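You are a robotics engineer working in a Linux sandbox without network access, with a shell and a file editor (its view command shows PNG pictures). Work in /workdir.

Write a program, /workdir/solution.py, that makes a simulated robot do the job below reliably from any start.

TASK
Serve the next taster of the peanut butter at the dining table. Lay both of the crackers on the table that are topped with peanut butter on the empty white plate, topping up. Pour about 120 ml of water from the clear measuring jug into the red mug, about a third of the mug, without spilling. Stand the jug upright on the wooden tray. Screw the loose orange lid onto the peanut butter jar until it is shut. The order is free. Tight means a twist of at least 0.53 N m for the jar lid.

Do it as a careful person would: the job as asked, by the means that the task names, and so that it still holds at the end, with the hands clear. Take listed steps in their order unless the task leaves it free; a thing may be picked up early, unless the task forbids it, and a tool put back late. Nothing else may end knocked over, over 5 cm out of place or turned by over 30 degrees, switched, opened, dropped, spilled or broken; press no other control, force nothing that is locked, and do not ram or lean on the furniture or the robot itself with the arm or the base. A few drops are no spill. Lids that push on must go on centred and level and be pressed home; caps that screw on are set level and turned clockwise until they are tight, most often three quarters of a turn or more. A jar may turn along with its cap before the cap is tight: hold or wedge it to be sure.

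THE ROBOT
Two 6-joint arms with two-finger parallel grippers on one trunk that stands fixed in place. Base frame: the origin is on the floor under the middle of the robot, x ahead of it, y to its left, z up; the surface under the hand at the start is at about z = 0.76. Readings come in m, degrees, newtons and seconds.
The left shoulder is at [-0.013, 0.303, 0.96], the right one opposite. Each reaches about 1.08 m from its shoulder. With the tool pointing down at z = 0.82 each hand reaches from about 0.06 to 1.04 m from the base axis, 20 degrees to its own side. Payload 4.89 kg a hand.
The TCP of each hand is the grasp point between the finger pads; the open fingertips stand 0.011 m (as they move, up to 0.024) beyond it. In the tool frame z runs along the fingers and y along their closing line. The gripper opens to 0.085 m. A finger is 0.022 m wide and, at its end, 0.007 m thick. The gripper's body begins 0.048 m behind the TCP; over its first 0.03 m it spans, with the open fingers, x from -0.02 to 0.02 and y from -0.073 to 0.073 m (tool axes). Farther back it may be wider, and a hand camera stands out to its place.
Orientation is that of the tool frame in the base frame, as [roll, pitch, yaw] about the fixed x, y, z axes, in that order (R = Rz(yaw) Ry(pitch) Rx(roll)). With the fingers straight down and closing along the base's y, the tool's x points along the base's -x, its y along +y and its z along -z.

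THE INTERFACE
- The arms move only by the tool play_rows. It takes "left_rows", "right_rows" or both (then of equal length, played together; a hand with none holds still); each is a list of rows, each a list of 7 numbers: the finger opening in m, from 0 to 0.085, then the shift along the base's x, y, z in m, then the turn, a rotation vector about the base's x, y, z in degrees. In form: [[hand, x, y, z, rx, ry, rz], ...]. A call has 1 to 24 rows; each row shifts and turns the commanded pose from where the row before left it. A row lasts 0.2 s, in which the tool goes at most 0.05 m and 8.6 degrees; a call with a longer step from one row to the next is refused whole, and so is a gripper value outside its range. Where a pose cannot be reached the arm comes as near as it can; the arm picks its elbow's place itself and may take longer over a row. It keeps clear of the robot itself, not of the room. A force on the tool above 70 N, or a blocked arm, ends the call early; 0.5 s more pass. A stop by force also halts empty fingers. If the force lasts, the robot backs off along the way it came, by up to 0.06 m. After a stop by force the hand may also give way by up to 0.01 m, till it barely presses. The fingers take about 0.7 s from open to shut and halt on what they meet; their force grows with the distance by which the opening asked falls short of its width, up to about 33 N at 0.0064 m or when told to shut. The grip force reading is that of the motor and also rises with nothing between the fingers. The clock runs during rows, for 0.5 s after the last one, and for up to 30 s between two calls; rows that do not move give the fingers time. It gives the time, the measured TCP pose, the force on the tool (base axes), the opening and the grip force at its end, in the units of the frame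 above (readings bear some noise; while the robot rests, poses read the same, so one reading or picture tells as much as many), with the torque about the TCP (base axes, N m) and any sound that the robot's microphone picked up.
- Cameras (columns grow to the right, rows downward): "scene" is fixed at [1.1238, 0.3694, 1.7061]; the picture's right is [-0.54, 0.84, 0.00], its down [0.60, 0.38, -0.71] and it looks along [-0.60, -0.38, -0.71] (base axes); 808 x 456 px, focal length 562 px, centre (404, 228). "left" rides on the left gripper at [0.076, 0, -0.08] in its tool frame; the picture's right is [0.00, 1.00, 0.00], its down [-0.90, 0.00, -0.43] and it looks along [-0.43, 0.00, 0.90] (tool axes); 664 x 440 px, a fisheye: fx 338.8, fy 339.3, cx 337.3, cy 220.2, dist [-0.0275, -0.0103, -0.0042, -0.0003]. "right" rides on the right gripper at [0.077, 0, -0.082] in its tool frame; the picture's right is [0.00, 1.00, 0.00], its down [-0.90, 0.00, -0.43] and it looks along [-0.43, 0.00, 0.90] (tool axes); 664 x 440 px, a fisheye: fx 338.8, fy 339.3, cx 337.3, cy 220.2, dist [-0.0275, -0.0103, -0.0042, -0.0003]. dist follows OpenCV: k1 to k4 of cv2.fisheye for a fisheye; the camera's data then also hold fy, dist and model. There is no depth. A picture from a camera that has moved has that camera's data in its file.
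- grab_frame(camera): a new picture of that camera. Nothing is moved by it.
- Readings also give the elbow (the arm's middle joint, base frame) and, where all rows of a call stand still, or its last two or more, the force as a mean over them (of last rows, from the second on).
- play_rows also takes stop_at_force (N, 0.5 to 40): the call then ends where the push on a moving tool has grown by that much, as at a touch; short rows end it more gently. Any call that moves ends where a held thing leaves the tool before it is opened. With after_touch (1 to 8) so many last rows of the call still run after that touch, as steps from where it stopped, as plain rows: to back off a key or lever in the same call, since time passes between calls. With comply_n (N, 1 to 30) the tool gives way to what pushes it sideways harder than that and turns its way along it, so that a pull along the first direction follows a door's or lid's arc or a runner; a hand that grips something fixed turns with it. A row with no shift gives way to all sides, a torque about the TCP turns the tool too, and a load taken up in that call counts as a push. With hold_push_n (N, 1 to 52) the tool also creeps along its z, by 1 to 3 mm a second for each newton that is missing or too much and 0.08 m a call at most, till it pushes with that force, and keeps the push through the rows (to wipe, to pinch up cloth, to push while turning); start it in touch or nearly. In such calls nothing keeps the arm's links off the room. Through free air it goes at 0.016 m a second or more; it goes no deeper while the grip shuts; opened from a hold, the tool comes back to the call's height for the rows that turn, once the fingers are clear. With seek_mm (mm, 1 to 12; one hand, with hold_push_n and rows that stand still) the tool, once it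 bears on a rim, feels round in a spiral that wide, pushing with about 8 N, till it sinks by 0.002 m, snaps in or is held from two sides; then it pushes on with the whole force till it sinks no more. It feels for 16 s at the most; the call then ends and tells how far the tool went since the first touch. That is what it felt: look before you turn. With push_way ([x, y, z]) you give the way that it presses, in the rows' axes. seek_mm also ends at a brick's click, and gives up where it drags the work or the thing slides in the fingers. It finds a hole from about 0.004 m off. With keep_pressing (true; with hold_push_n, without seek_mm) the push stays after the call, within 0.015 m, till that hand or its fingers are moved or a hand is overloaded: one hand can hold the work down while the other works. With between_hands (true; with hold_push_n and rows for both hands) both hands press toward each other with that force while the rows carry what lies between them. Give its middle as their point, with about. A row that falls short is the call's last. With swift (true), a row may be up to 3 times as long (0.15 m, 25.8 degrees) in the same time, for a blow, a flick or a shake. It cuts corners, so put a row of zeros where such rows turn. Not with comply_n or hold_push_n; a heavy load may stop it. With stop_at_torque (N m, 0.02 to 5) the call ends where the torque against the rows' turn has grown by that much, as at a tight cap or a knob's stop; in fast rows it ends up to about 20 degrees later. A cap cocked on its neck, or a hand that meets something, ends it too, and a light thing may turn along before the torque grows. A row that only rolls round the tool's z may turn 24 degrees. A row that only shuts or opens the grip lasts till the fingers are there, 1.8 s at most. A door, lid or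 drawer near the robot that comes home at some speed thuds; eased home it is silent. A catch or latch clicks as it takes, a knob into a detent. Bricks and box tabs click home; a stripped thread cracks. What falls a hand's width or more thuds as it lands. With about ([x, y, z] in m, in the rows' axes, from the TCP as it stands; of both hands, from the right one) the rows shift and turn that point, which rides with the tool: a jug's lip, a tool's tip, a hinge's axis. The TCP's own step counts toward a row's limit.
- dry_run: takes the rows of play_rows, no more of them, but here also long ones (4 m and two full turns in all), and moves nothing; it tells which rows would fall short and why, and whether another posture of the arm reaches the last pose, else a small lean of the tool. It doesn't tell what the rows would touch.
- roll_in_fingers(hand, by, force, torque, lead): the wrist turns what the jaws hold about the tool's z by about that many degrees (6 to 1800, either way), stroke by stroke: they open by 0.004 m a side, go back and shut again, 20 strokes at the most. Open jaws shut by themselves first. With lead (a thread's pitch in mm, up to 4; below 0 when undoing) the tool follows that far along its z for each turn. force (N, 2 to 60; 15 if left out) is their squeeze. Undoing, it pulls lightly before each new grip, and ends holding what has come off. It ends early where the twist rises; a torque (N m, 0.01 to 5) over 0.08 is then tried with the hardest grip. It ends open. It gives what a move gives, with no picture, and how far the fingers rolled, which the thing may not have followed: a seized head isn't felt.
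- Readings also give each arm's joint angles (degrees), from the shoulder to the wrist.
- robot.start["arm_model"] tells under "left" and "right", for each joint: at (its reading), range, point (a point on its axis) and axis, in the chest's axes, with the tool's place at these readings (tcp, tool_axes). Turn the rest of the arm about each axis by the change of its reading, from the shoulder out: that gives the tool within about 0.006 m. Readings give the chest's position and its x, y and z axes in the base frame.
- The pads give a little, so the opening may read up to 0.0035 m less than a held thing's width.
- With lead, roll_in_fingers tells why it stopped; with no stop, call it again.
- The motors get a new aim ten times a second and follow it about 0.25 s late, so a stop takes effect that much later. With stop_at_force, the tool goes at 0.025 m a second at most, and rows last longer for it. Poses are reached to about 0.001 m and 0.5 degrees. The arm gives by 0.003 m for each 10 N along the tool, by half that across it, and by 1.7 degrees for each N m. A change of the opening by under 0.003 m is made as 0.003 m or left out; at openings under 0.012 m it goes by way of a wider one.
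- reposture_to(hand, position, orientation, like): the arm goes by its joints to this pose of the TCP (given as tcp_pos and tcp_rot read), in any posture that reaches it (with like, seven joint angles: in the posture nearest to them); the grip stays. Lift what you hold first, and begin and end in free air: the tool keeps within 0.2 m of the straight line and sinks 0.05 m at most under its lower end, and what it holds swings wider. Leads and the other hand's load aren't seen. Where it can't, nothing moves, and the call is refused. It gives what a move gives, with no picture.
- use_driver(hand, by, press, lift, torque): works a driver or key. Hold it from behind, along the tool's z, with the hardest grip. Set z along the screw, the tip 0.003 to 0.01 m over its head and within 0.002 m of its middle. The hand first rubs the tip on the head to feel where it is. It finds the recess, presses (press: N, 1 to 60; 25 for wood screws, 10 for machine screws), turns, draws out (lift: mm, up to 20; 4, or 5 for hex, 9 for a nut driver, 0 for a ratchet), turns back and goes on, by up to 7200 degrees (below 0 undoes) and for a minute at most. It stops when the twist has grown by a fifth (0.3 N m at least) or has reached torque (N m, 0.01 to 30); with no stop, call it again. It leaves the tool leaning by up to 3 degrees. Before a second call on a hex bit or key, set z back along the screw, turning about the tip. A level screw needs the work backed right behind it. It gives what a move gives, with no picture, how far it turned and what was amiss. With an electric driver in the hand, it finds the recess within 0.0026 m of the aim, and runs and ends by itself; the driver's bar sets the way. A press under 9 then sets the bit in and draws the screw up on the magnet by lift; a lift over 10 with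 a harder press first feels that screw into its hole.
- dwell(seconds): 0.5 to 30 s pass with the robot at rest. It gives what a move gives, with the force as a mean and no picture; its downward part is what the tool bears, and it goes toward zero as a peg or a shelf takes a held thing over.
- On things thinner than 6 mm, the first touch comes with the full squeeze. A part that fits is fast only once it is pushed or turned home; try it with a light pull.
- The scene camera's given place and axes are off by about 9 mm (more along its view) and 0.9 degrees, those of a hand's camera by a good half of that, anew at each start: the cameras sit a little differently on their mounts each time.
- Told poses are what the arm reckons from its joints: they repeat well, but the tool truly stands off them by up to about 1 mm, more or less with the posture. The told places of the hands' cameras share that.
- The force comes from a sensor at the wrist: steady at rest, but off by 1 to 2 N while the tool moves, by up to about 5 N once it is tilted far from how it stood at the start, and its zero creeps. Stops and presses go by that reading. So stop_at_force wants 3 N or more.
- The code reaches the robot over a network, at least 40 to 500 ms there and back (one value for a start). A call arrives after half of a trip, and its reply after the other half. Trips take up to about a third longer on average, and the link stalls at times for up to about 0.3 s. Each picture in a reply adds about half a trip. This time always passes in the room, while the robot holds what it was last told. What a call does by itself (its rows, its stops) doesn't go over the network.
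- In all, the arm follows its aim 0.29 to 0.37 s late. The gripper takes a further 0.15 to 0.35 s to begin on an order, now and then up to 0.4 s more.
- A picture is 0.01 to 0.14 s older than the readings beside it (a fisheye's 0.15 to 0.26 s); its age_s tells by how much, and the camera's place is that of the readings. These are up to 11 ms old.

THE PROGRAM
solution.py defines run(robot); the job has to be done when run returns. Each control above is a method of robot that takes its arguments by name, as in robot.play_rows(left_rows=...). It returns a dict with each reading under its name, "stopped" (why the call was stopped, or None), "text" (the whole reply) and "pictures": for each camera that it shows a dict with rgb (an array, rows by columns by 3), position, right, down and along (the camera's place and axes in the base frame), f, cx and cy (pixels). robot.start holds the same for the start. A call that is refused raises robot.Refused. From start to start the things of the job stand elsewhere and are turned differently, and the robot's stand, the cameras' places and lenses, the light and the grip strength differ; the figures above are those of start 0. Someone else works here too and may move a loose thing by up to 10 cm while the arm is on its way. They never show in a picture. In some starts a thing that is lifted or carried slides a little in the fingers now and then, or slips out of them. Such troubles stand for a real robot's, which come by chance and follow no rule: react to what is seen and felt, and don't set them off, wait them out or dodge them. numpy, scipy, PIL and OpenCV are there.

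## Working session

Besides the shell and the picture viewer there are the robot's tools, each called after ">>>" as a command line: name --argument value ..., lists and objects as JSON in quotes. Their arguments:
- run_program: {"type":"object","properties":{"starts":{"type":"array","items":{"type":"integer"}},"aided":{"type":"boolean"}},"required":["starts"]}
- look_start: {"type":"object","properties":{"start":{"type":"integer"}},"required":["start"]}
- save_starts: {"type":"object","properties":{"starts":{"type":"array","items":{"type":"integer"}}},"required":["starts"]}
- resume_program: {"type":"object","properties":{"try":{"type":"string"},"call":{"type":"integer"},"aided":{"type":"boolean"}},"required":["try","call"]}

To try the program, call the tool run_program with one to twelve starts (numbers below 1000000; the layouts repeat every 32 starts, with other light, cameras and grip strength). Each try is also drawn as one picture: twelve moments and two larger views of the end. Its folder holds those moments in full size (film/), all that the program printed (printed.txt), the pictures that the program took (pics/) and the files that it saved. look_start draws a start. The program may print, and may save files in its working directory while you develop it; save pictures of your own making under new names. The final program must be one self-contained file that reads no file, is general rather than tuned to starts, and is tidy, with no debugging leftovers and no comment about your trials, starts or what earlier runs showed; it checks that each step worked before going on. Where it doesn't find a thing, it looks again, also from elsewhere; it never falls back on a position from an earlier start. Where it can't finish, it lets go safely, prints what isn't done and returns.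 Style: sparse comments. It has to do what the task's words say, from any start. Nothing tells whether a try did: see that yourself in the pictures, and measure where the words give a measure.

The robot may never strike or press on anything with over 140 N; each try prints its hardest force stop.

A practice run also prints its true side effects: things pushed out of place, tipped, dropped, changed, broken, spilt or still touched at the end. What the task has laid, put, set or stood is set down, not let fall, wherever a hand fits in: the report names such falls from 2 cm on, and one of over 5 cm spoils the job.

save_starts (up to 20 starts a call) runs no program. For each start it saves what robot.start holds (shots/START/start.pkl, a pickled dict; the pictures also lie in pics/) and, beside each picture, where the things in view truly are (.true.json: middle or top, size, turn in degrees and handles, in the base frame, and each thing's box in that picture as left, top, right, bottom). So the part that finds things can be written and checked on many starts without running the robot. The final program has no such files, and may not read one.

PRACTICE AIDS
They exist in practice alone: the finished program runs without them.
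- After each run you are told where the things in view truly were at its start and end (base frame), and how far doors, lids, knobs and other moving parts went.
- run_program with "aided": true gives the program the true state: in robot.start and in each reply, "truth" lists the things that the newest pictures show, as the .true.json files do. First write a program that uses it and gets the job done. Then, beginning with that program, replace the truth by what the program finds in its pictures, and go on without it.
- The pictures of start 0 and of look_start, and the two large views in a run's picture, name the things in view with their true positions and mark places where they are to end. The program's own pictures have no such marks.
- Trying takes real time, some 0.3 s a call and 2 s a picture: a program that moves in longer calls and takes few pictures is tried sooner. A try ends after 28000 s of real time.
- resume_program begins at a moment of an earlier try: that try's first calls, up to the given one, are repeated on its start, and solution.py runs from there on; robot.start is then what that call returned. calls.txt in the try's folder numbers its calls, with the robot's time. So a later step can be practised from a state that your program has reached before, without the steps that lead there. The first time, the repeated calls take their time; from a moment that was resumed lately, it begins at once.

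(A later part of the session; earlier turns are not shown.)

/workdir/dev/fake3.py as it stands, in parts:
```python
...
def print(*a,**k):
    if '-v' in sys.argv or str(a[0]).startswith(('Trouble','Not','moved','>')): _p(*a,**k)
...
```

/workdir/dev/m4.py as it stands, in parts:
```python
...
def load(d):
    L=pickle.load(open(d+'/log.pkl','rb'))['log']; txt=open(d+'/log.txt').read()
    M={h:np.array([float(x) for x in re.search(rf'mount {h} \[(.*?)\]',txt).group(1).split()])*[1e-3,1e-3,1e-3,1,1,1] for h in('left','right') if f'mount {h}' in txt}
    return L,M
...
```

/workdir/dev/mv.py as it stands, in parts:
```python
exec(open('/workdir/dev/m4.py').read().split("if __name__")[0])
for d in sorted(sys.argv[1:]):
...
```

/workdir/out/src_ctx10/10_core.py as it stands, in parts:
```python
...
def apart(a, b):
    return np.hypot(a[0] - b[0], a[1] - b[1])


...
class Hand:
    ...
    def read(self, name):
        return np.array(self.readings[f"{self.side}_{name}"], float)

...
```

>>> run_program --starts '[100000,200001,300002,400003,500004,600005,700006,800007,900008,12809,25610,38411]' --aided true

```text
start 100000: the program ran to its end; ended at 920 s after 431 calls; force stops 0; side effects: none; picture: runs/033_start100000/film.png
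truly, at the start (base frame, m): topped cracker middle [0.564, -0.432, 0.762], turned -31.0 degrees; snack plate middle [0.62, -0.08, 0.77], turned -180.0 degrees; topped cracker middle [0.503, -0.284, 0.762], turned 75.0 degrees; measuring jug middle [0.404, -0.119, 0.832], turned 58.0 degrees; mug middle [0.263, 0.11, 0.807], turned -115.0 degrees; wooden tray middle [0.335, 0.376, 0.791], turned -95.0 degrees; peanut butter jar middle [0.778, -0.453, 0.808], turned 126.0 degrees; peanut butter dollop middle [0.565, -0.432, 0.769]; peanut butter dollop middle [0.502, -0.285, 0.768]; jar lid middle [0.599, -0.256, 0.77], turned -180.0 degrees; tasting card middle [0.67, -0.318, 0.76], its own corners [[0.766, -0.271, 0.76], [0.597, -0.24, 0.76], [0.574, -0.364, 0.76], [0.743, -0.395, 0.76]], 100% lying open; pine cone middle [0.629, -0.709, 0.943], turned -160.0 degrees; pepper shaker cap middle [0.603, -0.682, 0.864], turned -180.0 degrees; mini pumpkin middle [0.39, -0.728, 0.957], turned -160.0 degrees; frozen button middle [0.443, -0.674, 0.837], slid to -0.0 (shut 0.0, open 0.002); salt shaker cap middle [0.663, -0.682, 0.864], turned -180.0 degrees
truly, at the end (base frame, m): topped cracker middle [0.615, -0.112, 0.768], turned 82.0 degrees; snack plate middle [0.62, -0.08, 0.77], turned -180.0 degrees; topped cracker middle [0.625, -0.046, 0.768], turned 171.0 degrees; measuring jug middle [0.331, 0.372, 0.841], turned 33.0 degrees; mug middle [0.263, 0.11, 0.807], turned -115.0 degrees; wooden tray middle [0.335, 0.376, 0.791], turned -95.0 degrees; peanut butter jar middle [0.78, -0.454, 0.808], turned 108.0 degrees; brew button middle [0.82, -0.662, 1.02], slid to -0.0 (shut 0.0, open 0.002); jar lid middle [0.78, -0.454, 0.85], turned 173.0 degrees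; pine cone middle [0.629, -0.709, 0.943], turned -160.0 degrees; pepper shaker cap middle [0.603, -0.682, 0.864], turned -180.0 degrees; salt shaker cap middle [0.663, -0.682, 0.864], turned -180.0 degrees; coffee maker lid middle [0.842, -0.796, 1.103], turned to -0.0 degrees (shut 0.0, open 100.0)
truly, parts that move: frozen button slides from 0 (shut) to 2 (open) mm: -0 at the start, -0 to -0 on the way, -0 at the end; brew button slides from 0 (shut) to 2 (open) mm: -0 at the start, -0 to -0 on the way, -0 at the end; stop button slides from 0 (shut) to 2 (open) mm: -0 at the start, -0 to -0 on the way, -0 at the end; coffee maker lid turns from 0 (shut) to 100 (open) degrees: -0 at the start, -0 to -0 on the way, -0 at the end; reheat button slides from 0 (shut) to 2 (open) mm: -0 at the start, -0 to -0 on the way, -0 at the end; cancel button slides from 0 (shut) to 2 (open) mm: -0 at the start, -0 to -0 on the way, -0 at the end; browning dial turns from 0 (shut) to 250 (open) degrees: 100 at the start, 100 to 100 on the way, 100 at the end
133 served 121 az 165
292 served lid turned 276
311 Trouble: the cracker slipped out of the right hand
346 Trouble: the cracker slipped out of the right hand

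start 200001: the program ran to its end; ended at 708 s after 354 calls; force stops 0; side effects: none; picture: runs/033_start200001/film.png
truly, at the start (base frame, m): topped cracker middle [0.559, -0.416, 0.762], turned 178.0 degrees; snack plate middle [0.67, -0.13, 0.77], turned 180.0 degrees; topped cracker middle [0.534, -0.294, 0.762], turned 80.0 degrees; measuring jug middle [0.336, -0.333, 0.832], turned -5.0 degrees; mug middle [0.331, 0.076, 0.807], turned -165.0 degrees; wooden tray middle [0.424, 0.364, 0.791], turned -40.0 degrees; peanut butter jar middle [0.835, -0.358, 0.808], turned -112.0 degrees; pine cone middle [0.679, -0.759, 0.943], turned -160.0 degrees; brew button middle [0.87, -0.712, 1.02], slid to -0.0 (shut 0.0, open 0.002); pepper shaker cap middle [0.653, -0.732, 0.864], turned 180.0 degrees; peanut butter dollop middle [0.558, -0.416, 0.769]; salt shaker cap middle [0.713, -0.732, 0.864], turned 180.0 degrees; tasting card middle [0.72, -0.368, 0.76], its own corners [[0.816, -0.322, 0.76], [0.647, -0.29, 0.76], [0.624, -0.414, 0.76], [0.793, -0.446, 0.76]], 100% lying open; jar lid middle [0.648, -0.306, 0.77], turned 180.0 degrees; mini pumpkin middle [0.44, -0.778, 0.957], turned -160.0 degrees; frozen button middle [0.492, -0.724, 0.837], slid to -0.0 (shut 0.0, open 0.002)
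truly, at the end (base frame, m): topped cracker middle [0.661, -0.158, 0.768], turned -107.0 degrees; snack plate middle [0.67, -0.13, 0.77], turned 180.0 degrees; topped cracker middle [0.681, -0.094, 0.768], turned 159.0 degrees; measuring jug middle [0.431, 0.369, 0.841], turned -119.0 degrees; mug middle [0.331, 0.076, 0.807], turned -165.0 degrees; wooden tray middle [0.424, 0.364, 0.791], turned -40.0 degrees; peanut butter jar middle [0.835, -0.359, 0.808], turned -115.0 degrees; jar lid middle [0.836, -0.359, 0.85], turned -85.0 degrees; brew button middle [0.87, -0.712, 1.02], slid to -0.0 (shut 0.0, open 0.002); pine cone middle [0.679, -0.759, 0.943], turned -160.0 degrees
truly, parts that move: brew button slides from 0 (shut) to 2 (open) mm: -0 at the start, -0 to -0 on the way, -0 at the end; frozen button slides from 0 (shut) to 2 (open) mm: -0 at the start, -0 to -0 on the way, -0 at the end; browning dial turns from 0 (shut) to 250 (open) degrees: 100 at the start, 100 to 100 on the way, 100 at the end; reheat button slides from 0 (shut) to 2 (open) mm: -0 at the start, -0 to -0 on the way, -0 at the end; cancel button slides from 0 (shut) to 2 (open) mm: -0 at the start, -0 to -0 on the way, -0 at the end
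137 served 119 az 105
277 served lid turned 267

start 300002: the program ran to its end; ended at 702 s after 363 calls; force stops 0; side effects: none; picture: runs/033_start300002/film.png
truly, at the start (base frame, m): topped cracker middle [0.506, -0.384, 0.762], turned -168.0 degrees; snack plate middle [0.62, -0.13, 0.77], turned -180.0 degrees; topped cracker middle [0.507, -0.283, 0.762], turned -48.0 degrees; measuring jug middle [0.328, -0.265, 0.832], turned 59.0 degrees; mug middle [0.301, 0.04, 0.807], turned 31.0 degrees; wooden tray middle [0.438, 0.353, 0.791], turned -95.0 degrees; peanut butter jar middle [0.621, -0.447, 0.808], turned -141.0 degrees; mini pumpkin middle [0.39, -0.778, 0.957], turned -160.0 degrees; pine cone middle [0.629, -0.759, 0.943], turned -160.0 degrees; pepper shaker cap middle [0.603, -0.732, 0.864], turned -180.0 degrees; peanut butter dollop middle [0.505, -0.384, 0.769]; frozen button middle [0.443, -0.724, 0.837], slid to -0.0 (shut 0.0, open 0.002); brew button middle [0.82, -0.712, 1.02], slid to -0.0 (shut 0.0, open 0.002); mug middle [0.685, 0.205, 0.807], turned 150.0 degrees; salt shaker cap middle [0.663, -0.732, 0.864], turned -180.0 degrees; teaspoon middle [0.705, 0.035, 0.767], turned -85.0 degrees
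truly, at the end (base frame, m): topped cracker middle [0.602, -0.186, 0.768], turned -116.0 degrees; snack plate middle [0.616, -0.157, 0.77], turned 178.0 degrees; topped cracker middle [0.631, -0.125, 0.768], turned -26.0 degrees; measuring jug middle [0.435, 0.351, 0.841], turned 16.0 degrees; mug middle [0.301, 0.04, 0.807], turned 31.0 degrees; wooden tray middle [0.438, 0.353, 0.791], turned -95.0 degrees; peanut butter jar middle [0.622, -0.448, 0.808], turned -148.0 degrees; jar lid middle [0.622, -0.448, 0.85], turned -179.0 degrees; brew button middle [0.82, -0.712, 1.02], slid to -0.0 (shut 0.0, open 0.002); pine cone middle [0.629, -0.759, 0.943], turned -160.0 degrees; tasting card middle [0.682, -0.378, 0.76], its own corners [[0.776, -0.327, 0.76], [0.605, -0.304, 0.76], [0.588, -0.428, 0.76], [0.759, -0.452, 0.76]], 100% lying open
truly, parts that move: frozen button slides from 0 (shut) to 2 (open) mm: -0 at the start, -0 to -0 on the way, -0 at the end; brew button slides from 0 (shut) to 2 (open) mm: -0 at the start, -0 to -0 on the way, -0 at the end; stop button slides from 0 (shut) to 2 (open) mm: -0 at the start, -0 to -0 on the way, -0 at the end; strong button slides from 0 (shut) to 2 (open) mm: -0 at the start, -0 to -0 on the way, -0 at the end; toaster lever slides from 0 (shut) to 60 (open) mm: -0 at the start, -0 to -0 on the way, -0 at the end; reheat button slides from 0 (shut) to 2 (open) mm: -0 at the start, -0 to -0 on the way, -0 at the end; cancel button slides from 0 (shut) to 2 (open) mm: -0 at the start, -0 to -0 on the way, -0 at the end
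137 served 114 az 195
285 served lid turned 271

start 400003: the program ran to its end; ended at 790 s after 411 calls; force stops 0; side effects: none; picture: runs/033_start400003/film.png
truly, at the start (base frame, m): topped cracker middle [0.499, -0.4, 0.762], turned 133.0 degrees; snack plate middle [0.62, -0.08, 0.77], turned 180.0 degrees; topped cracker middle [0.523, -0.484, 0.762], turned -170.0 degrees; measuring jug middle [0.372, -0.157, 0.832], turned -98.0 degrees; mug middle [0.323, 0.18, 0.807], turned 131.0 degrees; wooden tray middle [0.349, 0.417, 0.791], turned -177.0 degrees; peanut butter jar middle [0.639, -0.548, 0.808], turned -63.0 degrees; mini pumpkin middle [0.39, -0.728, 0.957], turned -160.0 degrees; silk flower bunch middle [0.374, -0.855, 1.049], turned 180.0 degrees; frozen button middle [0.443, -0.674, 0.837], slid to -0.0 (shut 0.0, open 0.002); pine cone middle [0.629, -0.709, 0.943], turned -160.0 degrees; reheat button middle [0.443, -0.674, 0.813], slid to -0.0 (shut 0.0, open 0.002); pepper shaker cap middle [0.603, -0.682, 0.864], turned 180.0 degrees; browning dial middle [0.37, -0.657, 0.809], turned to 100.0 degrees (shut 0.0, open 250.0); peanut butter dollop middle [0.524, -0.485, 0.768]; vase middle [0.38, -0.849, 0.976], turned 180.0 degrees
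truly, at the end (base frame, m): topped cracker middle [0.627, -0.046, 0.768], turned -103.0 degrees; snack plate middle [0.62, -0.08, 0.77], turned 180.0 degrees; topped cracker middle [0.616, -0.113, 0.768], turned 170.0 degrees; measuring jug middle [0.308, 0.421, 0.841], turned -121.0 degrees; mug middle [0.323, 0.18, 0.807], turned 131.0 degrees; wooden tray middle [0.349, 0.417, 0.791], turned -177.0 degrees; peanut butter jar middle [0.641, -0.549, 0.808], turned -64.0 degrees; brew button middle [0.82, -0.662, 1.02], slid to -0.0 (shut 0.0, open 0.002); jar lid middle [0.641, -0.549, 0.85], turned -108.0 degrees; pine cone middle [0.629, -0.709, 0.943], turned -160.0 degrees; pepper shaker cap middle [0.603, -0.682, 0.864], turned 180.0 degrees; salt shaker cap middle [0.663, -0.682, 0.864], turned 180.0 degrees; coffee maker lid middle [0.842, -0.797, 1.103], turned to -0.0 degrees (shut 0.0, open 100.0)
truly, parts that move: frozen button slides from 0 (shut) to 2 (open) mm: -0 at the start, -0 to -0 on the way, -0 at the end; reheat button slides from 0 (shut) to 2 (open) mm: -0 at the start, -0 to -0 on the way, -0 at the end; browning dial turns from 0 (shut) to 250 (open) degrees: 100 at the start, 100 to 100 on the way, 100 at the end; brew button slides from 0 (shut) to 2 (open) mm: -0 at the start, -0 to -0 on the way, -0 at the end; stop button slides from 0 (shut) to 2 (open) mm: -0 at the start, -0 to -0 on the way, -0 at the end; strong button slides from 0 (shut) to 2 (open) mm: -0 at the start, -0 to -0 on the way, -0 at the end; coffee maker lid turns from 0 (shut) to 100 (open) degrees: -0 at the start, -0 to -0 on the way, -0 at the end; cancel button slides from 0 (shut) to 2 (open) mm: -0 at the start, -0 to -0 on the way, -0 at the end
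135 served 116 az 90
268 served lid turned 269
287 Trouble: the cracker slipped out of the right hand
345 Trouble: the cracker slipped out of the right hand

start 500004: the program ran to its end; ended at 664 s after 389 calls; force stops 0; side effects: none; picture: runs/033_start500004/film.png
truly, at the start (base frame, m): topped cracker middle [0.476, -0.163, 0.762], turned 3.0 degrees; snack plate middle [0.62, -0.08, 0.77], turned -180.0 degrees; topped cracker middle [0.525, -0.423, 0.762], turned 170.0 degrees; measuring jug middle [0.342, -0.287, 0.832], turned -164.0 degrees; mug middle [0.273, 0.074, 0.807], turned 144.0 degrees; wooden tray middle [0.369, 0.327, 0.791], turned -169.0 degrees; peanut butter jar middle [0.724, -0.505, 0.808], turned 146.0 degrees; mini pumpkin middle [0.39, -0.728, 0.957], turned -160.0 degrees; pine cone middle [0.629, -0.709, 0.943], turned -160.0 degrees; frozen button middle [0.443, -0.674, 0.837], slid to -0.0 (shut 0.0, open 0.002); pepper shaker cap middle [0.603, -0.682, 0.864], turned -180.0 degrees; peanut butter dollop middle [0.526, -0.424, 0.768]; reheat button middle [0.443, -0.674, 0.813], slid to -0.0 (shut 0.0, open 0.002); browning dial middle [0.371, -0.656, 0.809], turned to 100.0 degrees (shut 0.0, open 250.0); salt shaker cap middle [0.663, -0.682, 0.864], turned -180.0 degrees; cancel button middle [0.443, -0.674, 0.789], slid to -0.0 (shut 0.0, open 0.002)
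truly, at the end (base frame, m): topped cracker middle [0.629, -0.046, 0.768], turned 75.0 degrees; snack plate middle [0.62, -0.08, 0.77], turned 180.0 degrees; topped cracker middle [0.613, -0.113, 0.768], turned -104.0 degrees; measuring jug middle [0.371, 0.333, 0.841], turned -105.0 degrees; mug middle [0.273, 0.074, 0.807], turned 144.0 degrees; wooden tray middle [0.369, 0.327, 0.791], turned -169.0 degrees; peanut butter jar middle [0.724, -0.507, 0.808], turned 136.0 degrees; jar lid middle [0.724, -0.507, 0.85], turned -153.0 degrees; pine cone middle [0.629, -0.709, 0.943], turned -160.0 degrees; pepper shaker cap middle [0.603, -0.682, 0.864], turned -180.0 degrees; salt shaker cap middle [0.663, -0.682, 0.864], turned -180.0 degrees; coffee maker lid middle [0.842, -0.796, 1.103], turned to -0.0 degrees (shut 0.0, open 100.0)
truly, parts that move: frozen button slides from 0 (shut) to 2 (open) mm: -0 at the start, -0 to -0 on the way, -0 at the end; reheat button slides from 0 (shut) to 2 (open) mm: -0 at the start, -0 to -0 on the way, -0 at the end; browning dial turns from 0 (shut) to 250 (open) degrees: 100 at the start, 100 to 100 on the way, 100 at the end; cancel button slides from 0 (shut) to 2 (open) mm: -0 at the start, -0 to -0 on the way, -0 at the end; brew button slides from 0 (shut) to 2 (open) mm: -0 at the start, -0 to -0 on the way, -0 at the end; stop button slides from 0 (shut) to 2 (open) mm: -0 at the start, -0 to -0 on the way, -0 at the end; strong button slides from 0 (shut) to 2 (open) mm: -0 at the start, -0 to -0 on the way, -0 at the end; coffee maker lid turns from 0 (shut) to 100 (open) degrees: -0 at the start, -0 to -0 on the way, -0 at the end
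158 served 117 az 105
314 served lid turned 276

start 600005: the program ran to its end; ended at 726 s after 341 calls; force stops 0; side effects: none; picture: runs/033_start600005/film.png
truly, at the start (base frame, m): topped cracker middle [0.611, -0.46, 0.762], turned -159.0 degrees; snack plate middle [0.67, -0.03, 0.77], turned 180.0 degrees; topped cracker middle [0.589, -0.37, 0.762], turned -165.0 degrees; measuring jug middle [0.413, -0.218, 0.832], turned 101.0 degrees; mug middle [0.377, 0.124, 0.807], turned -15.0 degrees; wooden tray middle [0.451, 0.334, 0.791], turned -6.0 degrees; peanut butter jar middle [0.887, -0.197, 0.808], turned 35.0 degrees; pine cone middle [0.679, -0.659, 0.943], turned -160.0 degrees; pepper shaker cap middle [0.653, -0.632, 0.864], turned 180.0 degrees; salt shaker cap middle [0.713, -0.632, 0.864], turned 180.0 degrees; vinegar cruet cap middle [0.655, -0.692, 0.864], turned 180.0 degrees; peanut butter dollop middle [0.61, -0.461, 0.769]; mini pumpkin middle [0.44, -0.678, 0.957], turned -160.0 degrees; painted pumpkin middle [0.642, -0.768, 0.983], turned 180.0 degrees; oil cruet cap middle [0.715, -0.692, 0.864], turned 180.0 degrees; pepper shaker middle [0.653, -0.632, 0.826], turned 180.0 degrees
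truly, at the end (base frame, m): topped cracker middle [0.665, -0.068, 0.768], turned 171.0 degrees; snack plate middle [0.67, -0.03, 0.77], turned 180.0 degrees; topped cracker middle [0.675, 0.005, 0.768], turned 172.0 degrees; measuring jug middle [0.444, 0.331, 0.841], turned 16.0 degrees; mug middle [0.377, 0.124, 0.807], turned -15.0 degrees; wooden tray middle [0.451, 0.334, 0.791], turned -6.0 degrees; peanut butter jar middle [0.888, -0.196, 0.808], turned 32.0 degrees; pine cone middle [0.679, -0.659, 0.943], turned -160.0 degrees; pepper shaker cap middle [0.653, -0.632, 0.864], turned 180.0 degrees; mini pumpkin middle [0.44, -0.678, 0.957], turned -160.0 degrees; salt shaker cap middle [0.713, -0.632, 0.864], turned 180.0 degrees; painted pumpkin middle [0.642, -0.768, 0.983], turned 180.0 degrees; vinegar cruet cap middle [0.655, -0.692, 0.864], turned 180.0 degrees; frozen button middle [0.493, -0.624, 0.837], slid to -0.0 (shut 0.0, open 0.002); coffee maker lid middle [0.892, -0.747, 1.103], turned to -0.0 degrees (shut 0.0, open 100.0); oil cruet cap middle [0.715, -0.692, 0.864], turned 180.0 degrees
truly, parts that move: coffee maker lid turns from 0 (shut) to 100 (open) degrees: -0 at the start, -0 to -0 on the way, -0 at the end; brew button slides from 0 (shut) to 2 (open) mm: -0 at the start, -0 to -0 on the way, -0 at the end; frozen button slides from 0 (shut) to 2 (open) mm: -0 at the start, -0 to -0 on the way, -0 at the end; browning dial turns from 0 (shut) to 250 (open) degrees: 100 at the start, 100 to 100 on the way, 100 at the end; cancel button slides from 0 (shut) to 2 (open) mm: -0 at the start, -0 to -0 on the way, -0 at the end; reheat button slides from 0 (shut) to 2 (open) mm: -0 at the start, -0 to -0 on the way, -0 at the end
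131 served 119 az 165
264 served lid turned 268

start 700006: the program ran to its end; ended at 633 s after 354 calls; force stops 0; side effects: none; picture: runs/033_start700006/film.png
truly, at the start (base frame, m): topped cracker middle [0.604, -0.506, 0.762], turned 45.0 degrees; snack plate middle [0.67, -0.08, 0.77], turned 180.0 degrees; topped cracker middle [0.539, -0.233, 0.762], turned -78.0 degrees; measuring jug middle [0.324, -0.214, 0.832], turned 117.0 degrees; mug middle [0.31, -0.004, 0.807], turned -131.0 degrees; wooden tray middle [0.434, 0.419, 0.791], turned -43.0 degrees; peanut butter jar middle [0.692, -0.386, 0.808], turned 9.0 degrees; pine cone middle [0.679, -0.709, 0.943], turned -160.0 degrees; mini pumpkin middle [0.44, -0.728, 0.957], turned -160.0 degrees; pepper shaker cap middle [0.653, -0.682, 0.864], turned 180.0 degrees; salt shaker cap middle [0.713, -0.682, 0.864], turned 180.0 degrees; brew button middle [0.87, -0.662, 1.02], slid to -0.0 (shut 0.0, open 0.002); painted pumpkin middle [0.642, -0.818, 0.983], turned 180.0 degrees; frozen button middle [0.493, -0.674, 0.837], slid to -0.0 (shut 0.0, open 0.002); silk flower bunch middle [0.424, -0.855, 1.049], turned 180.0 degrees; vinegar cruet cap middle [0.654, -0.742, 0.864], turned 180.0 degrees
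truly, at the end (base frame, m): topped cracker middle [0.665, -0.111, 0.768], turned 171.0 degrees; snack plate middle [0.67, -0.08, 0.77], turned 180.0 degrees; topped cracker middle [0.675, -0.044, 0.768], turned -9.0 degrees; measuring jug middle [0.425, 0.415, 0.841], turned 16.0 degrees; mug middle [0.31, -0.004, 0.807], turned -131.0 degrees; wooden tray middle [0.434, 0.419, 0.791], turned -43.0 degrees; peanut butter jar middle [0.691, -0.389, 0.808], turned 5.0 degrees; jar lid middle [0.691, -0.389, 0.85], turned -88.0 degrees; pine cone middle [0.679, -0.709, 0.943], turned -160.0 degrees; pepper shaker cap middle [0.653, -0.682, 0.864], turned 180.0 degrees; salt shaker cap middle [0.713, -0.682, 0.864], turned 180.0 degrees; mini pumpkin middle [0.44, -0.728, 0.957], turned -160.0 degrees
truly, parts that move: brew button slides from 0 (shut) to 2 (open) mm: -0 at the start, -0 to -0 on the way, -0 at the end; frozen button slides from 0 (shut) to 2 (open) mm: -0 at the start, -0 to -0 on the way, -0 at the end; stop button slides from 0 (shut) to 2 (open) mm: -0 at the start, -0 to -0 on the way, -0 at the end; reheat button slides from 0 (shut) to 2 (open) mm: -0 at the start, -0 to -0 on the way, -0 at the end; browning dial turns from 0 (shut) to 250 (open) degrees: 100 at the start, 100 to 100 on the way, 100 at the end; cancel button slides from 0 (shut) to 2 (open) mm: -0 at the start, -0 to -0 on the way, -0 at the end
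136 served 117 az 195
271 served lid turned 270

start 800007: the program ran to its end; ended at 768 s after 430 calls; force stops 0; side effects: none; picture: runs/033_start800007/film.png
truly, at the start (base frame, m): topped cracker middle [0.636, -0.4, 0.762], turned 159.0 degrees; snack plate middle [0.67, -0.03, 0.77], turned 180.0 degrees; topped cracker middle [0.566, -0.208, 0.762], turned -172.0 degrees; measuring jug middle [0.341, -0.149, 0.832], turned -3.0 degrees; mug middle [0.347, 0.114, 0.807], turned -80.0 degrees; wooden tray middle [0.426, 0.371, 0.791], turned 158.0 degrees; peanut butter jar middle [0.749, -0.237, 0.808], turned -67.0 degrees; mini pumpkin middle [0.44, -0.678, 0.957], turned -160.0 degrees; pine cone middle [0.679, -0.659, 0.943], turned -160.0 degrees; frozen button middle [0.493, -0.624, 0.837], slid to -0.0 (shut 0.0, open 0.002); pepper shaker cap middle [0.653, -0.632, 0.864], turned 180.0 degrees; peanut butter dollop middle [0.635, -0.4, 0.769]; silk flower bunch middle [0.424, -0.805, 1.049], turned 180.0 degrees; reheat button middle [0.493, -0.624, 0.813], slid to -0.0 (shut 0.0, open 0.002); browning dial middle [0.42, -0.607, 0.809], turned to 100.0 degrees (shut 0.0, open 250.0); salt shaker cap middle [0.713, -0.632, 0.864], turned 180.0 degrees
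truly, at the end (base frame, m): topped cracker middle [0.669, -0.062, 0.768], turned -93.0 degrees; snack plate middle [0.67, -0.03, 0.77], turned 180.0 degrees; topped cracker middle [0.672, 0.005, 0.768], turned -95.0 degrees; measuring jug middle [0.427, 0.374, 0.841], turned -121.0 degrees; mug middle [0.347, 0.114, 0.807], turned -80.0 degrees; wooden tray middle [0.426, 0.371, 0.791], turned 158.0 degrees; peanut butter jar middle [0.748, -0.237, 0.808], turned -75.0 degrees; pine cone middle [0.679, -0.659, 0.943], turned -160.0 degrees; pepper shaker cap middle [0.653, -0.632, 0.864], turned 180.0 degrees; mini pumpkin middle [0.44, -0.678, 0.957], turned -160.0 degrees; salt shaker cap middle [0.713, -0.632, 0.864], turned 180.0 degrees; jar lid middle [0.748, -0.237, 0.85], turned 6.0 degrees; painted pumpkin middle [0.642, -0.768, 0.983], turned 180.0 degrees; vinegar cruet cap middle [0.655, -0.692, 0.864], turned 180.0 degrees; coffee maker lid middle [0.892, -0.747, 1.103], turned to -0.0 degrees (shut 0.0, open 100.0); frozen button middle [0.493, -0.624, 0.837], slid to -0.0 (shut 0.0, open 0.002)
truly, parts that move: frozen button slides from 0 (shut) to 2 (open) mm: -0 at the start, -0 to -0 on the way, -0 at the end; reheat button slides from 0 (shut) to 2 (open) mm: -0 at the start, -0 to -0 on the way, -0 at the end; browning dial turns from 0 (shut) to 250 (open) degrees: 100 at the start, 100 to 100 on the way, 100 at the end; brew button slides from 0 (shut) to 2 (open) mm: -0 at the start, -0 to -0 on the way, -0 at the end; coffee maker lid turns from 0 (shut) to 100 (open) degrees: -0 at the start, -0 to -0 on the way, -0 at the end; toaster lever slides from 0 (shut) to 60 (open) mm: -0 at the start, -0 to -0 on the way, -0 at the end; cancel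 button slides from 0 (shut) to 2 (open) mm: -0 at the start, -0 to -0 on the way, -0 at the end
140 served 116 az 105
171 Trouble: the jar slid in the fingers
289 served lid turned 267
332 Trouble: the cracker slipped out of the right hand
364 Trouble: the cracker slipped out of the right hand

start 900008: the program ran to its end; ended at 730 s after 356 calls; force stops 0; side effects: none; picture: runs/033_start900008/film.png
truly, at the start (base frame, m): topped cracker middle [0.676, -0.452, 0.762], turned 112.0 degrees; snack plate middle [0.67, -0.08, 0.77], turned 180.0 degrees; topped cracker middle [0.55, -0.48, 0.762], turned 167.0 degrees; measuring jug middle [0.424, -0.078, 0.832], turned 92.0 degrees; mug middle [0.434, 0.198, 0.807], turned -107.0 degrees; wooden tray middle [0.397, 0.439, 0.791], turned 169.0 degrees; peanut butter jar middle [0.844, -0.147, 0.808], turned 113.0 degrees; mug middle [0.735, 0.255, 0.807], turned 150.0 degrees; jar lid middle [0.648, -0.256, 0.77], turned 180.0 degrees; teaspoon middle [0.755, 0.085, 0.767], turned -85.0 degrees
truly, at the end (base frame, m): topped cracker middle [0.679, -0.047, 0.768], turned 74.0 degrees; snack plate middle [0.67, -0.08, 0.77], turned 180.0 degrees; topped cracker middle [0.658, -0.116, 0.768], turned -106.0 degrees; measuring jug middle [0.348, 0.44, 0.841], turned 46.0 degrees; mug middle [0.434, 0.198, 0.807], turned -107.0 degrees; wooden tray middle [0.397, 0.439, 0.791], turned 169.0 degrees; peanut butter jar middle [0.846, -0.148, 0.808], turned 110.0 degrees; pine cone middle [0.679, -0.709, 0.943], turned -160.0 degrees; pepper shaker cap middle [0.653, -0.682, 0.864], turned 180.0 degrees; salt shaker cap middle [0.713, -0.682, 0.864], turned 180.0 degrees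; mini pumpkin middle [0.44, -0.728, 0.957], turned -160.0 degrees
truly, parts that move: brew button slides from 0 (shut) to 2 (open) mm: -0 at the start, -0 to -0 on the way, -0 at the end; stop button slides from 0 (shut) to 2 (open) mm: -0 at the start, -0 to -0 on the way, -0 at the end; strong button slides from 0 (shut) to 2 (open) mm: -0 at the start, -0 to -0 on the way, -0 at the end; frozen button slides from 0 (shut) to 2 (open) mm: -0 at the start, -0 to -0 on the way, -0 at the end; reheat button slides from 0 (shut) to 2 (open) mm: -0 at the start, -0 to -0 on the way, -0 at the end; browning dial turns from 0 (shut) to 250 (open) degrees: 100 at the start, 100 to 100 on the way, 100 at the end; cancel button slides from 0 (shut) to 2 (open) mm: -0 at the start, -0 to -0 on the way, -0 at the end
141 served 118 az 165
279 served lid turned 269

start 12809: the program ran to its end; ended at 756 s after 363 calls; force stops 0; side effects: none; picture: runs/033_start12809/film.png
truly, at the start (base frame, m): topped cracker middle [0.567, -0.583, 0.762], turned -22.0 degrees; snack plate middle [0.62, -0.13, 0.77], turned -180.0 degrees; topped cracker middle [0.494, -0.319, 0.762], turned 168.0 degrees; measuring jug middle [0.281, -0.103, 0.832], turned 148.0 degrees; mug middle [0.26, 0.081, 0.807], turned -57.0 degrees; wooden tray middle [0.363, 0.343, 0.791], turned 171.0 degrees; peanut butter jar middle [0.742, -0.431, 0.808], turned 73.0 degrees; mini pumpkin middle [0.39, -0.778, 0.957], turned -160.0 degrees; pine cone middle [0.629, -0.759, 0.943], turned -160.0 degrees; peanut butter dollop middle [0.494, -0.32, 0.768]; frozen button middle [0.443, -0.724, 0.837], slid to -0.0 (shut 0.0, open 0.002); pepper shaker cap middle [0.603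, -0.732, 0.864], turned -180.0 degrees; peanut butter dollop middle [0.568, -0.583, 0.769]
truly, at the end (base frame, m): topped cracker middle [0.618, -0.159, 0.768], turned 85.0 degrees; snack plate middle [0.62, -0.13, 0.77], turned 180.0 degrees; topped cracker middle [0.623, -0.093, 0.768], turned -97.0 degrees; measuring jug middle [0.356, 0.341, 0.841], turned 15.0 degrees; mug middle [0.26, 0.081, 0.807], turned -57.0 degrees; wooden tray middle [0.363, 0.343, 0.791], turned 171.0 degrees; peanut butter jar middle [0.744, -0.432, 0.808], turned 70.0 degrees; jar lid middle [0.744, -0.432, 0.85], turned -176.0 degrees; brew button middle [0.82, -0.712, 1.02], slid to -0.0 (shut 0.0, open 0.002); pine cone middle [0.629, -0.759, 0.943], turned -160.0 degrees; tasting card middle [0.67, -0.368, 0.76], its own corners [[0.766, -0.321, 0.76], [0.597, -0.29, 0.76], [0.574, -0.414, 0.76], [0.743, -0.445, 0.76]], 100% lying open
truly, parts that move: frozen button slides from 0 (shut) to 2 (open) mm: -0 at the start, -0 to -0 on the way, -0 at the end; brew button slides from 0 (shut) to 2 (open) mm: -0 at the start, -0 to -0 on the way, -0 at the end; stop button slides from 0 (shut) to 2 (open) mm: -0 at the start, -0 to -0 on the way, -0 at the end; browning dial turns from 0 (shut) to 250 (open) degrees: 100 at the start, 100 to 100 on the way, 100 at the end; reheat button slides from 0 (shut) to 2 (open) mm: -0 at the start, -0 to -0 on the way, -0 at the end; cancel button slides from 0 (shut) to 2 (open) mm: -0 at the start, -0 to -0 on the way, -0 at the end
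141 served 120 az 180
282 served lid turned 266

start 25610: the program ran to its end; ended at 743 s after 362 calls; force stops 0; side effects: none; picture: runs/033_start25610/film.png
truly, at the start (base frame, m): topped cracker middle [0.506, -0.334, 0.762], turned -168.0 degrees; snack plate middle [0.62, -0.08, 0.77], turned -180.0 degrees; topped cracker middle [0.505, -0.247, 0.762], turned 69.0 degrees; measuring jug middle [0.401, -0.059, 0.832], turned 11.0 degrees; mug middle [0.275, 0.087, 0.807], turned 13.0 degrees; wooden tray middle [0.404, 0.445, 0.791], turned -10.0 degrees; peanut butter jar middle [0.529, -0.458, 0.808], turned -25.0 degrees; mini pumpkin middle [0.39, -0.728, 0.957], turned -160.0 degrees; pine cone middle [0.629, -0.709, 0.943], turned -160.0 degrees; frozen button middle [0.443, -0.674, 0.837], slid to -0.0 (shut 0.0, open 0.002); pepper shaker cap middle [0.603, -0.682, 0.864], turned -180.0 degrees; peanut butter dollop middle [0.505, -0.334, 0.769]; silk flower bunch middle [0.374, -0.855, 1.049], turned 180.0 degrees; reheat button middle [0.443, -0.674, 0.813], slid to -0.0 (shut 0.0, open 0.002); browning dial middle [0.371, -0.656, 0.809], turned to 100.0 degrees (shut 0.0, open 250.0); salt shaker cap middle [0.663, -0.682, 0.864], turned -180.0 degrees
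truly, at the end (base frame, m): topped cracker middle [0.609, -0.108, 0.768], turned -111.0 degrees; snack plate middle [0.62, -0.08, 0.77], turned 180.0 degrees; topped cracker middle [0.633, -0.045, 0.768], turned 66.0 degrees; measuring jug middle [0.398, 0.444, 0.841], turned 14.0 degrees; mug middle [0.275, 0.087, 0.807], turned 13.0 degrees; wooden tray middle [0.404, 0.445, 0.791], turned -10.0 degrees; peanut butter jar middle [0.53, -0.458, 0.808], turned -22.0 degrees; jar lid middle [0.53, -0.458, 0.85], turned 180.0 degrees; brew button middle [0.82, -0.662, 1.02], slid to -0.0 (shut 0.0, open 0.002); pine cone middle [0.629, -0.709, 0.943], turned -160.0 degrees; pepper shaker cap middle [0.603, -0.682, 0.864], turned -180.0 degrees; salt shaker cap middle [0.663, -0.682, 0.864], turned -180.0 degrees; coffee maker lid middle [0.842, -0.796, 1.103], turned to -0.0 degrees (shut 0.0, open 100.0)
truly, parts that move: frozen button slides from 0 (shut) to 2 (open) mm: -0 at the start, -0 to -0 on the way, -0 at the end; reheat button slides from 0 (shut) to 2 (open) mm: -0 at the start, -0 to -0 on the way, -0 at the end; browning dial turns from 0 (shut) to 250 (open) degrees: 100 at the start, 100 to 100 on the way, 100 at the end; brew button slides from 0 (shut) to 2 (open) mm: -0 at the start, -0 to -0 on the way, -0 at the end; coffee maker lid turns from 0 (shut) to 100 (open) degrees: -0 at the start, -0 to -0 on the way, -0 at the end; cancel button slides from 0 (shut) to 2 (open) mm: -0 at the start, -0 to -0 on the way, -0 at the end
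149 served 120 az 210
286 served lid turned 267

start 38411: the program ran to its end; ended at 698 s after 384 calls; force stops 0; side effects: none; picture: runs/033_start38411/film.png
truly, at the start (base frame, m): topped cracker middle [0.576, -0.491, 0.762], turned 39.0 degrees; snack plate middle [0.62, -0.08, 0.77], turned -180.0 degrees; topped cracker middle [0.477, -0.195, 0.762], turned 79.0 degrees; measuring jug middle [0.37, -0.316, 0.832], turned 171.0 degrees; mug middle [0.401, 0.148, 0.807], turned 129.0 degrees; wooden tray middle [0.423, 0.435, 0.791], turned -179.0 degrees; peanut butter jar middle [0.768, -0.373, 0.808], turned 141.0 degrees; peanut butter dollop middle [0.476, -0.196, 0.768]; jar lid middle [0.599, -0.256, 0.77], turned -180.0 degrees
truly, at the end (base frame, m): topped cracker middle [0.618, -0.113, 0.768], turned 84.0 degrees; snack plate middle [0.62, -0.08, 0.77], turned -180.0 degrees; topped cracker middle [0.624, -0.043, 0.768], turned 84.0 degrees; measuring jug middle [0.374, 0.431, 0.841], turned 32.0 degrees; mug middle [0.401, 0.148, 0.807], turned 129.0 degrees; wooden tray middle [0.423, 0.435, 0.791], turned -179.0 degrees; peanut butter jar middle [0.769, -0.374, 0.808], turned 132.0 degrees; brew button middle [0.82, -0.662, 1.02], slid to -0.0 (shut 0.0, open 0.002); jar lid middle [0.769, -0.374, 0.85], turned -147.0 degrees; pine cone middle [0.629, -0.709, 0.943], turned -160.0 degrees; pepper shaker cap middle [0.603, -0.682, 0.864], turned -180.0 degrees; salt shaker cap middle [0.663, -0.682, 0.864], turned -180.0 degrees; coffee maker lid middle [0.842, -0.796, 1.103], turned to -0.0 degrees (shut 0.0, open 100.0)
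truly, parts that move: brew button slides from 0 (shut) to 2 (open) mm: -0 at the start, -0 to -0 on the way, -0 at the end; stop button slides from 0 (shut) to 2 (open) mm: -0 at the start, -0 to -0 on the way, -0 at the end; frozen button slides from 0 (shut) to 2 (open) mm: -0 at the start, -0 to -0 on the way, -0 at the end; coffee maker lid turns from 0 (shut) to 100 (open) degrees: -0 at the start, -0 to -0 on the way, -0 at the end; browning dial turns from 0 (shut) to 250 (open) degrees: 100 at the start, 100 to 100 on the way, 100 at the end; cancel button slides from 0 (shut) to 2 (open) mm: -0 at the start, -0 to -0 on the way, -0 at the end; reheat button slides from 0 (shut) to 2 (open) mm: -0 at the start, -0 to -0 on the way, -0 at the end
143 served 119 az 165
275 served lid turned 267
318 Trouble: the cracker slipped out of the right hand
```

```bash
cd /workdir; cat > dev/mv2.py <<'E'
exec(open('/workdir/dev/m4.py').read().split("if __name__")[0])
for d in sorted(sys.argv[1:]):
    L,M=load(d); last={}
    for e in L:
        for t in e['truth'] or []:
            n=t['name']
            if 'centre' not in t or n in('measuring jug','peanut butter jar','jar lid','topped cracker','peanut butter dollop','teaspoon') or (n=='mug' and t['centre'][0]>.6): continue
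            if n in last and .002<apart(last[n][0],t['centre'])<.15: print(d[5:],n,last[n][1],'->',e['n'],e['stack'][1:5],np.round(np.subtract(t['centre'],last[n][0]),3))
            last[n]=t['centre'],e['n']
E
python3 dev/mv2.py runs/031* runs/033* | head -20; python3 dev/mv.py runs/033* | cut -c1-300; sed -n 12,200p runs/033_start300002/log.txt | grep -v level | cut -c1-130 | head -50
```

```text
031_start23 boxed cracker 157 -> 157 ['do', 'stand_jug', 'set_down', 'g'] [0.059 0.004 0.   ]
031_start23 boxed cracker 157 -> 158 ['do', 'stand_jug', 'set_down', 'leave'] [-0.059 -0.004  0.   ]
031_start23 boxed cracker 158 -> 158 ['do', 'stand_jug', 'set_down', 'leave'] [0.059 0.004 0.   ]
031_start23 boxed cracker 158 -> 159 ['do', 'stand_jug', 'set_down', 'leave'] [-0.059 -0.004  0.   ]
031_start23 boxed cracker 159 -> 159 ['do', 'stand_jug', 'set_down', 'leave'] [0.059 0.004 0.   ]
031_start23 boxed cracker 159 -> 160 ['do', 'stand_jug', 'set_down', 'leave'] [-0.059 -0.004  0.   ]
031_start23 boxed cracker 160 -> 160 ['do', 'stand_jug', 'set_down', 'leave'] [0.059 0.004 0.   ]
031_start23 boxed cracker 160 -> 161 ['do', 'look', 'wait'] [-0.059 -0.004  0.   ]
031_start23 boxed cracker 161 -> 161 ['do', 'look', 'wait'] [0.059 0.004 0.   ]
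031_start23 boxed cracker 161 -> 162 ['do', 'look'] [-0.059 -0.004  0.   ]
031_start23 boxed cracker 162 -> 162 ['do', 'look'] [0.059 0.004 0.   ]
031_start23 boxed cracker 162 -> 163 ['do', 'look'] [-0.059 -0.004  0.   ]
031_start23 boxed cracker 163 -> 163 ['do', 'look'] [0.059 0.004 0.   ]
031_start23 boxed cracker 163 -> 164 ['do', 'bring_jar', 'reach_for', 'employ'] [-0.059 -0.004  0.   ]
031_start23 boxed cracker 164 -> 164 ['do', 'bring_jar', 'reach_for', 'employ'] [0.059 0.004 0.   ]
031_start27 boxed cracker 138 -> 138 ['do', 'stand_jug', 'go', 'move'] [0.059 0.004 0.   ]
031_start27 boxed cracker 138 -> 139 ['do', 'stand_jug', 'look', 'wait'] [-0.059 -0.004  0.004]
031_start27 boxed cracker 139 -> 139 ['do', 'stand_jug', 'look', 'wait'] [0.059 0.004 0.   ]
031_start27 boxed cracker 139 -> 140 ['do', 'stand_jug', 'look'] [-0.059 -0.004  0.004]
031_start27 boxed cracker 140 -> 140 ['do', 'stand_jug', 'look'] [0.059 0.004 0.   ]
runs/033_start300002 [(151, 'snack plate', np.float64(0.027))]
  42   84.8 update jug [ 0.3189 -0.276 ] off 0.0029 rating 0.42 err [-1.3  1.8] -1.8
  54  106.4 gauge jug 418.6026 err [-1.7  1.1] -2.3
  57  113.2 update jug [ 0.3215 -0.2787] off 0.0035 rating 0.45 err [ 1.2 -0.8] 1.2
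  67  139.0 took jug right yaw 149 lean 70 w 0.0097 h 0.1336
  70  143.3 update red mug [0.2884 0.0292] off 0.0037 rating 0.65 err [ 3.7 -1. ] 
  76  162.0 update red mug [0.2859 0.03  ] off 0.0026 rating 0.74 err [ 1.2 -0.3] 
 115  202.9 hold jug right [-1.3  0.  -0.9] [-2.3 -5.1  1.9]
 137  231.5 served 114 az 195
 141  240.2 update tray [0.4393 0.3522] off 0.0011 rating 0.69 err [ 1.3 -0.8] 0.3
 146  248.7 hold jug right [ 0.4 -0.   2.1] [-1.  -4.8 -0.8]
 148  256.8 feel jug True h 0.1133 foot 0.0069
 158  276.8 update jar [ 0.6207 -0.4487] off 0.0024 rating 0.65 err [-0.3 -1.7] 
 164  292.5 took jar right yaw 60 lean 0 w 0.0709 h 0.0907
 169  324.2 feel jar True h 0.0609 foot -0.0001
 174  332.7 update lid [ 0.5988 -0.3067] off 0.0006 rating 0.75 err [-0.2 -0.7] 
 179  345.6 took lid right yaw 30 lean 0 w 0.0724 h 0.0486
 198  393.8 update jar [ 0.3809 -0.1495] off 0.0012 rating 0.55 err [-0.1 -0.5] 
 204  406.0 update jar [ 0.3807 -0.1495] off 0.0001 rating 0.72 err [-0.3 -0.5] 
 206  407.8 hold lid left [-1.   0.   0.3] [-0.   1.9  0. ]
 209  415.1 feel lid True h 0.1023 foot 0.0835
 215  429.8 stroke False turned 72 moment 0.09 h 0.0992
 221  446.5 stroke False turned 144 moment 0.04 h 0.0998
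 227  463.3 stroke False turned 216 moment 0.08 h 0.0997
 284  537.5 stroke True turned 271 moment 0.81 h 0.0995
 285  539.4 served lid turned 271
 293  558.4 update plate [ 0.6163 -0.1588] off 0.0267 rating 0.57 err [ 0.3 -1.8] 
 296  561.6 update plate [ 0.6166 -0.1592] off 0.0006 rating 0.69 err [ 0.6 -2.2] 
 299  566.0 update cracker [ 0.5063 -0.2847] off 0.001 rating 0.54 err [-0.7 -1.7] 0.5
 303  577.3 feel None True h 0.0156 foot None
 306  582.5 took cracker right yaw -137 lean 0 w 0.0529 h 0.0287
 310  588.3 update plate [ 0.615  -0.1572] off 0.0026 rating 0.43 err [-1.  -0.2] 
 312  592.9 feel cracker True h 0.0266 foot 0.006
 316  598.3 update cracker [ 0.6324 -0.1245] off 0.0024 rating 0.46 err [1.4 0.5] 0.4
 319  603.1 update plate [ 0.6166 -0.1588] off 0.0023 rating 0.67 err [ 0.6 -1.8] 
 322  607.5 update cracker [ 0.5056 -0.3857] off 0.001 rating 0.61 err [-0.4 -1.7] 0.0
 326  618.6 feel None True h 0.016 foot None
 329  623.8 took cracker right yaw -168 lean 0 w 0.0529 h 0.0285
 334  632.5 update plate [ 0.6158 -0.158 ] off 0.0011 rating 0.44 err [-0.2 -1. ] 
 336  637.0 feel cracker True h 0.0268 foot 0.0062
 340  642.6 update cracker [ 0.6026 -0.1848] off 0.0027 rating 0.41 err [0.6 1.2] -0.9
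 343  647.4 update plate [ 0.6165 -0.1592] off 0.0014 rating 0.66 err [ 0.5 -2.2] 
 346  651.8 update jar [ 0.3807 -0.1491] off 0.0007 rating 0.72 err [-0.3 -0.1] 
 349  656.2 update jar [ 0.3802 -0.1497] off 0.0009 rating 0.75 err [-0.8 -0.7] 
 355  671.4 took jar right yaw 180 lean 0 w 0.072 h 0.1088
 358  693.1 feel jar True h 0.0792 foot 0.0012
 362  698.5 update jar [ 0.622  -0.4494] off 0.0013 rating 0.75 err [-0.  -1.4] 
 363  701.4 end
```

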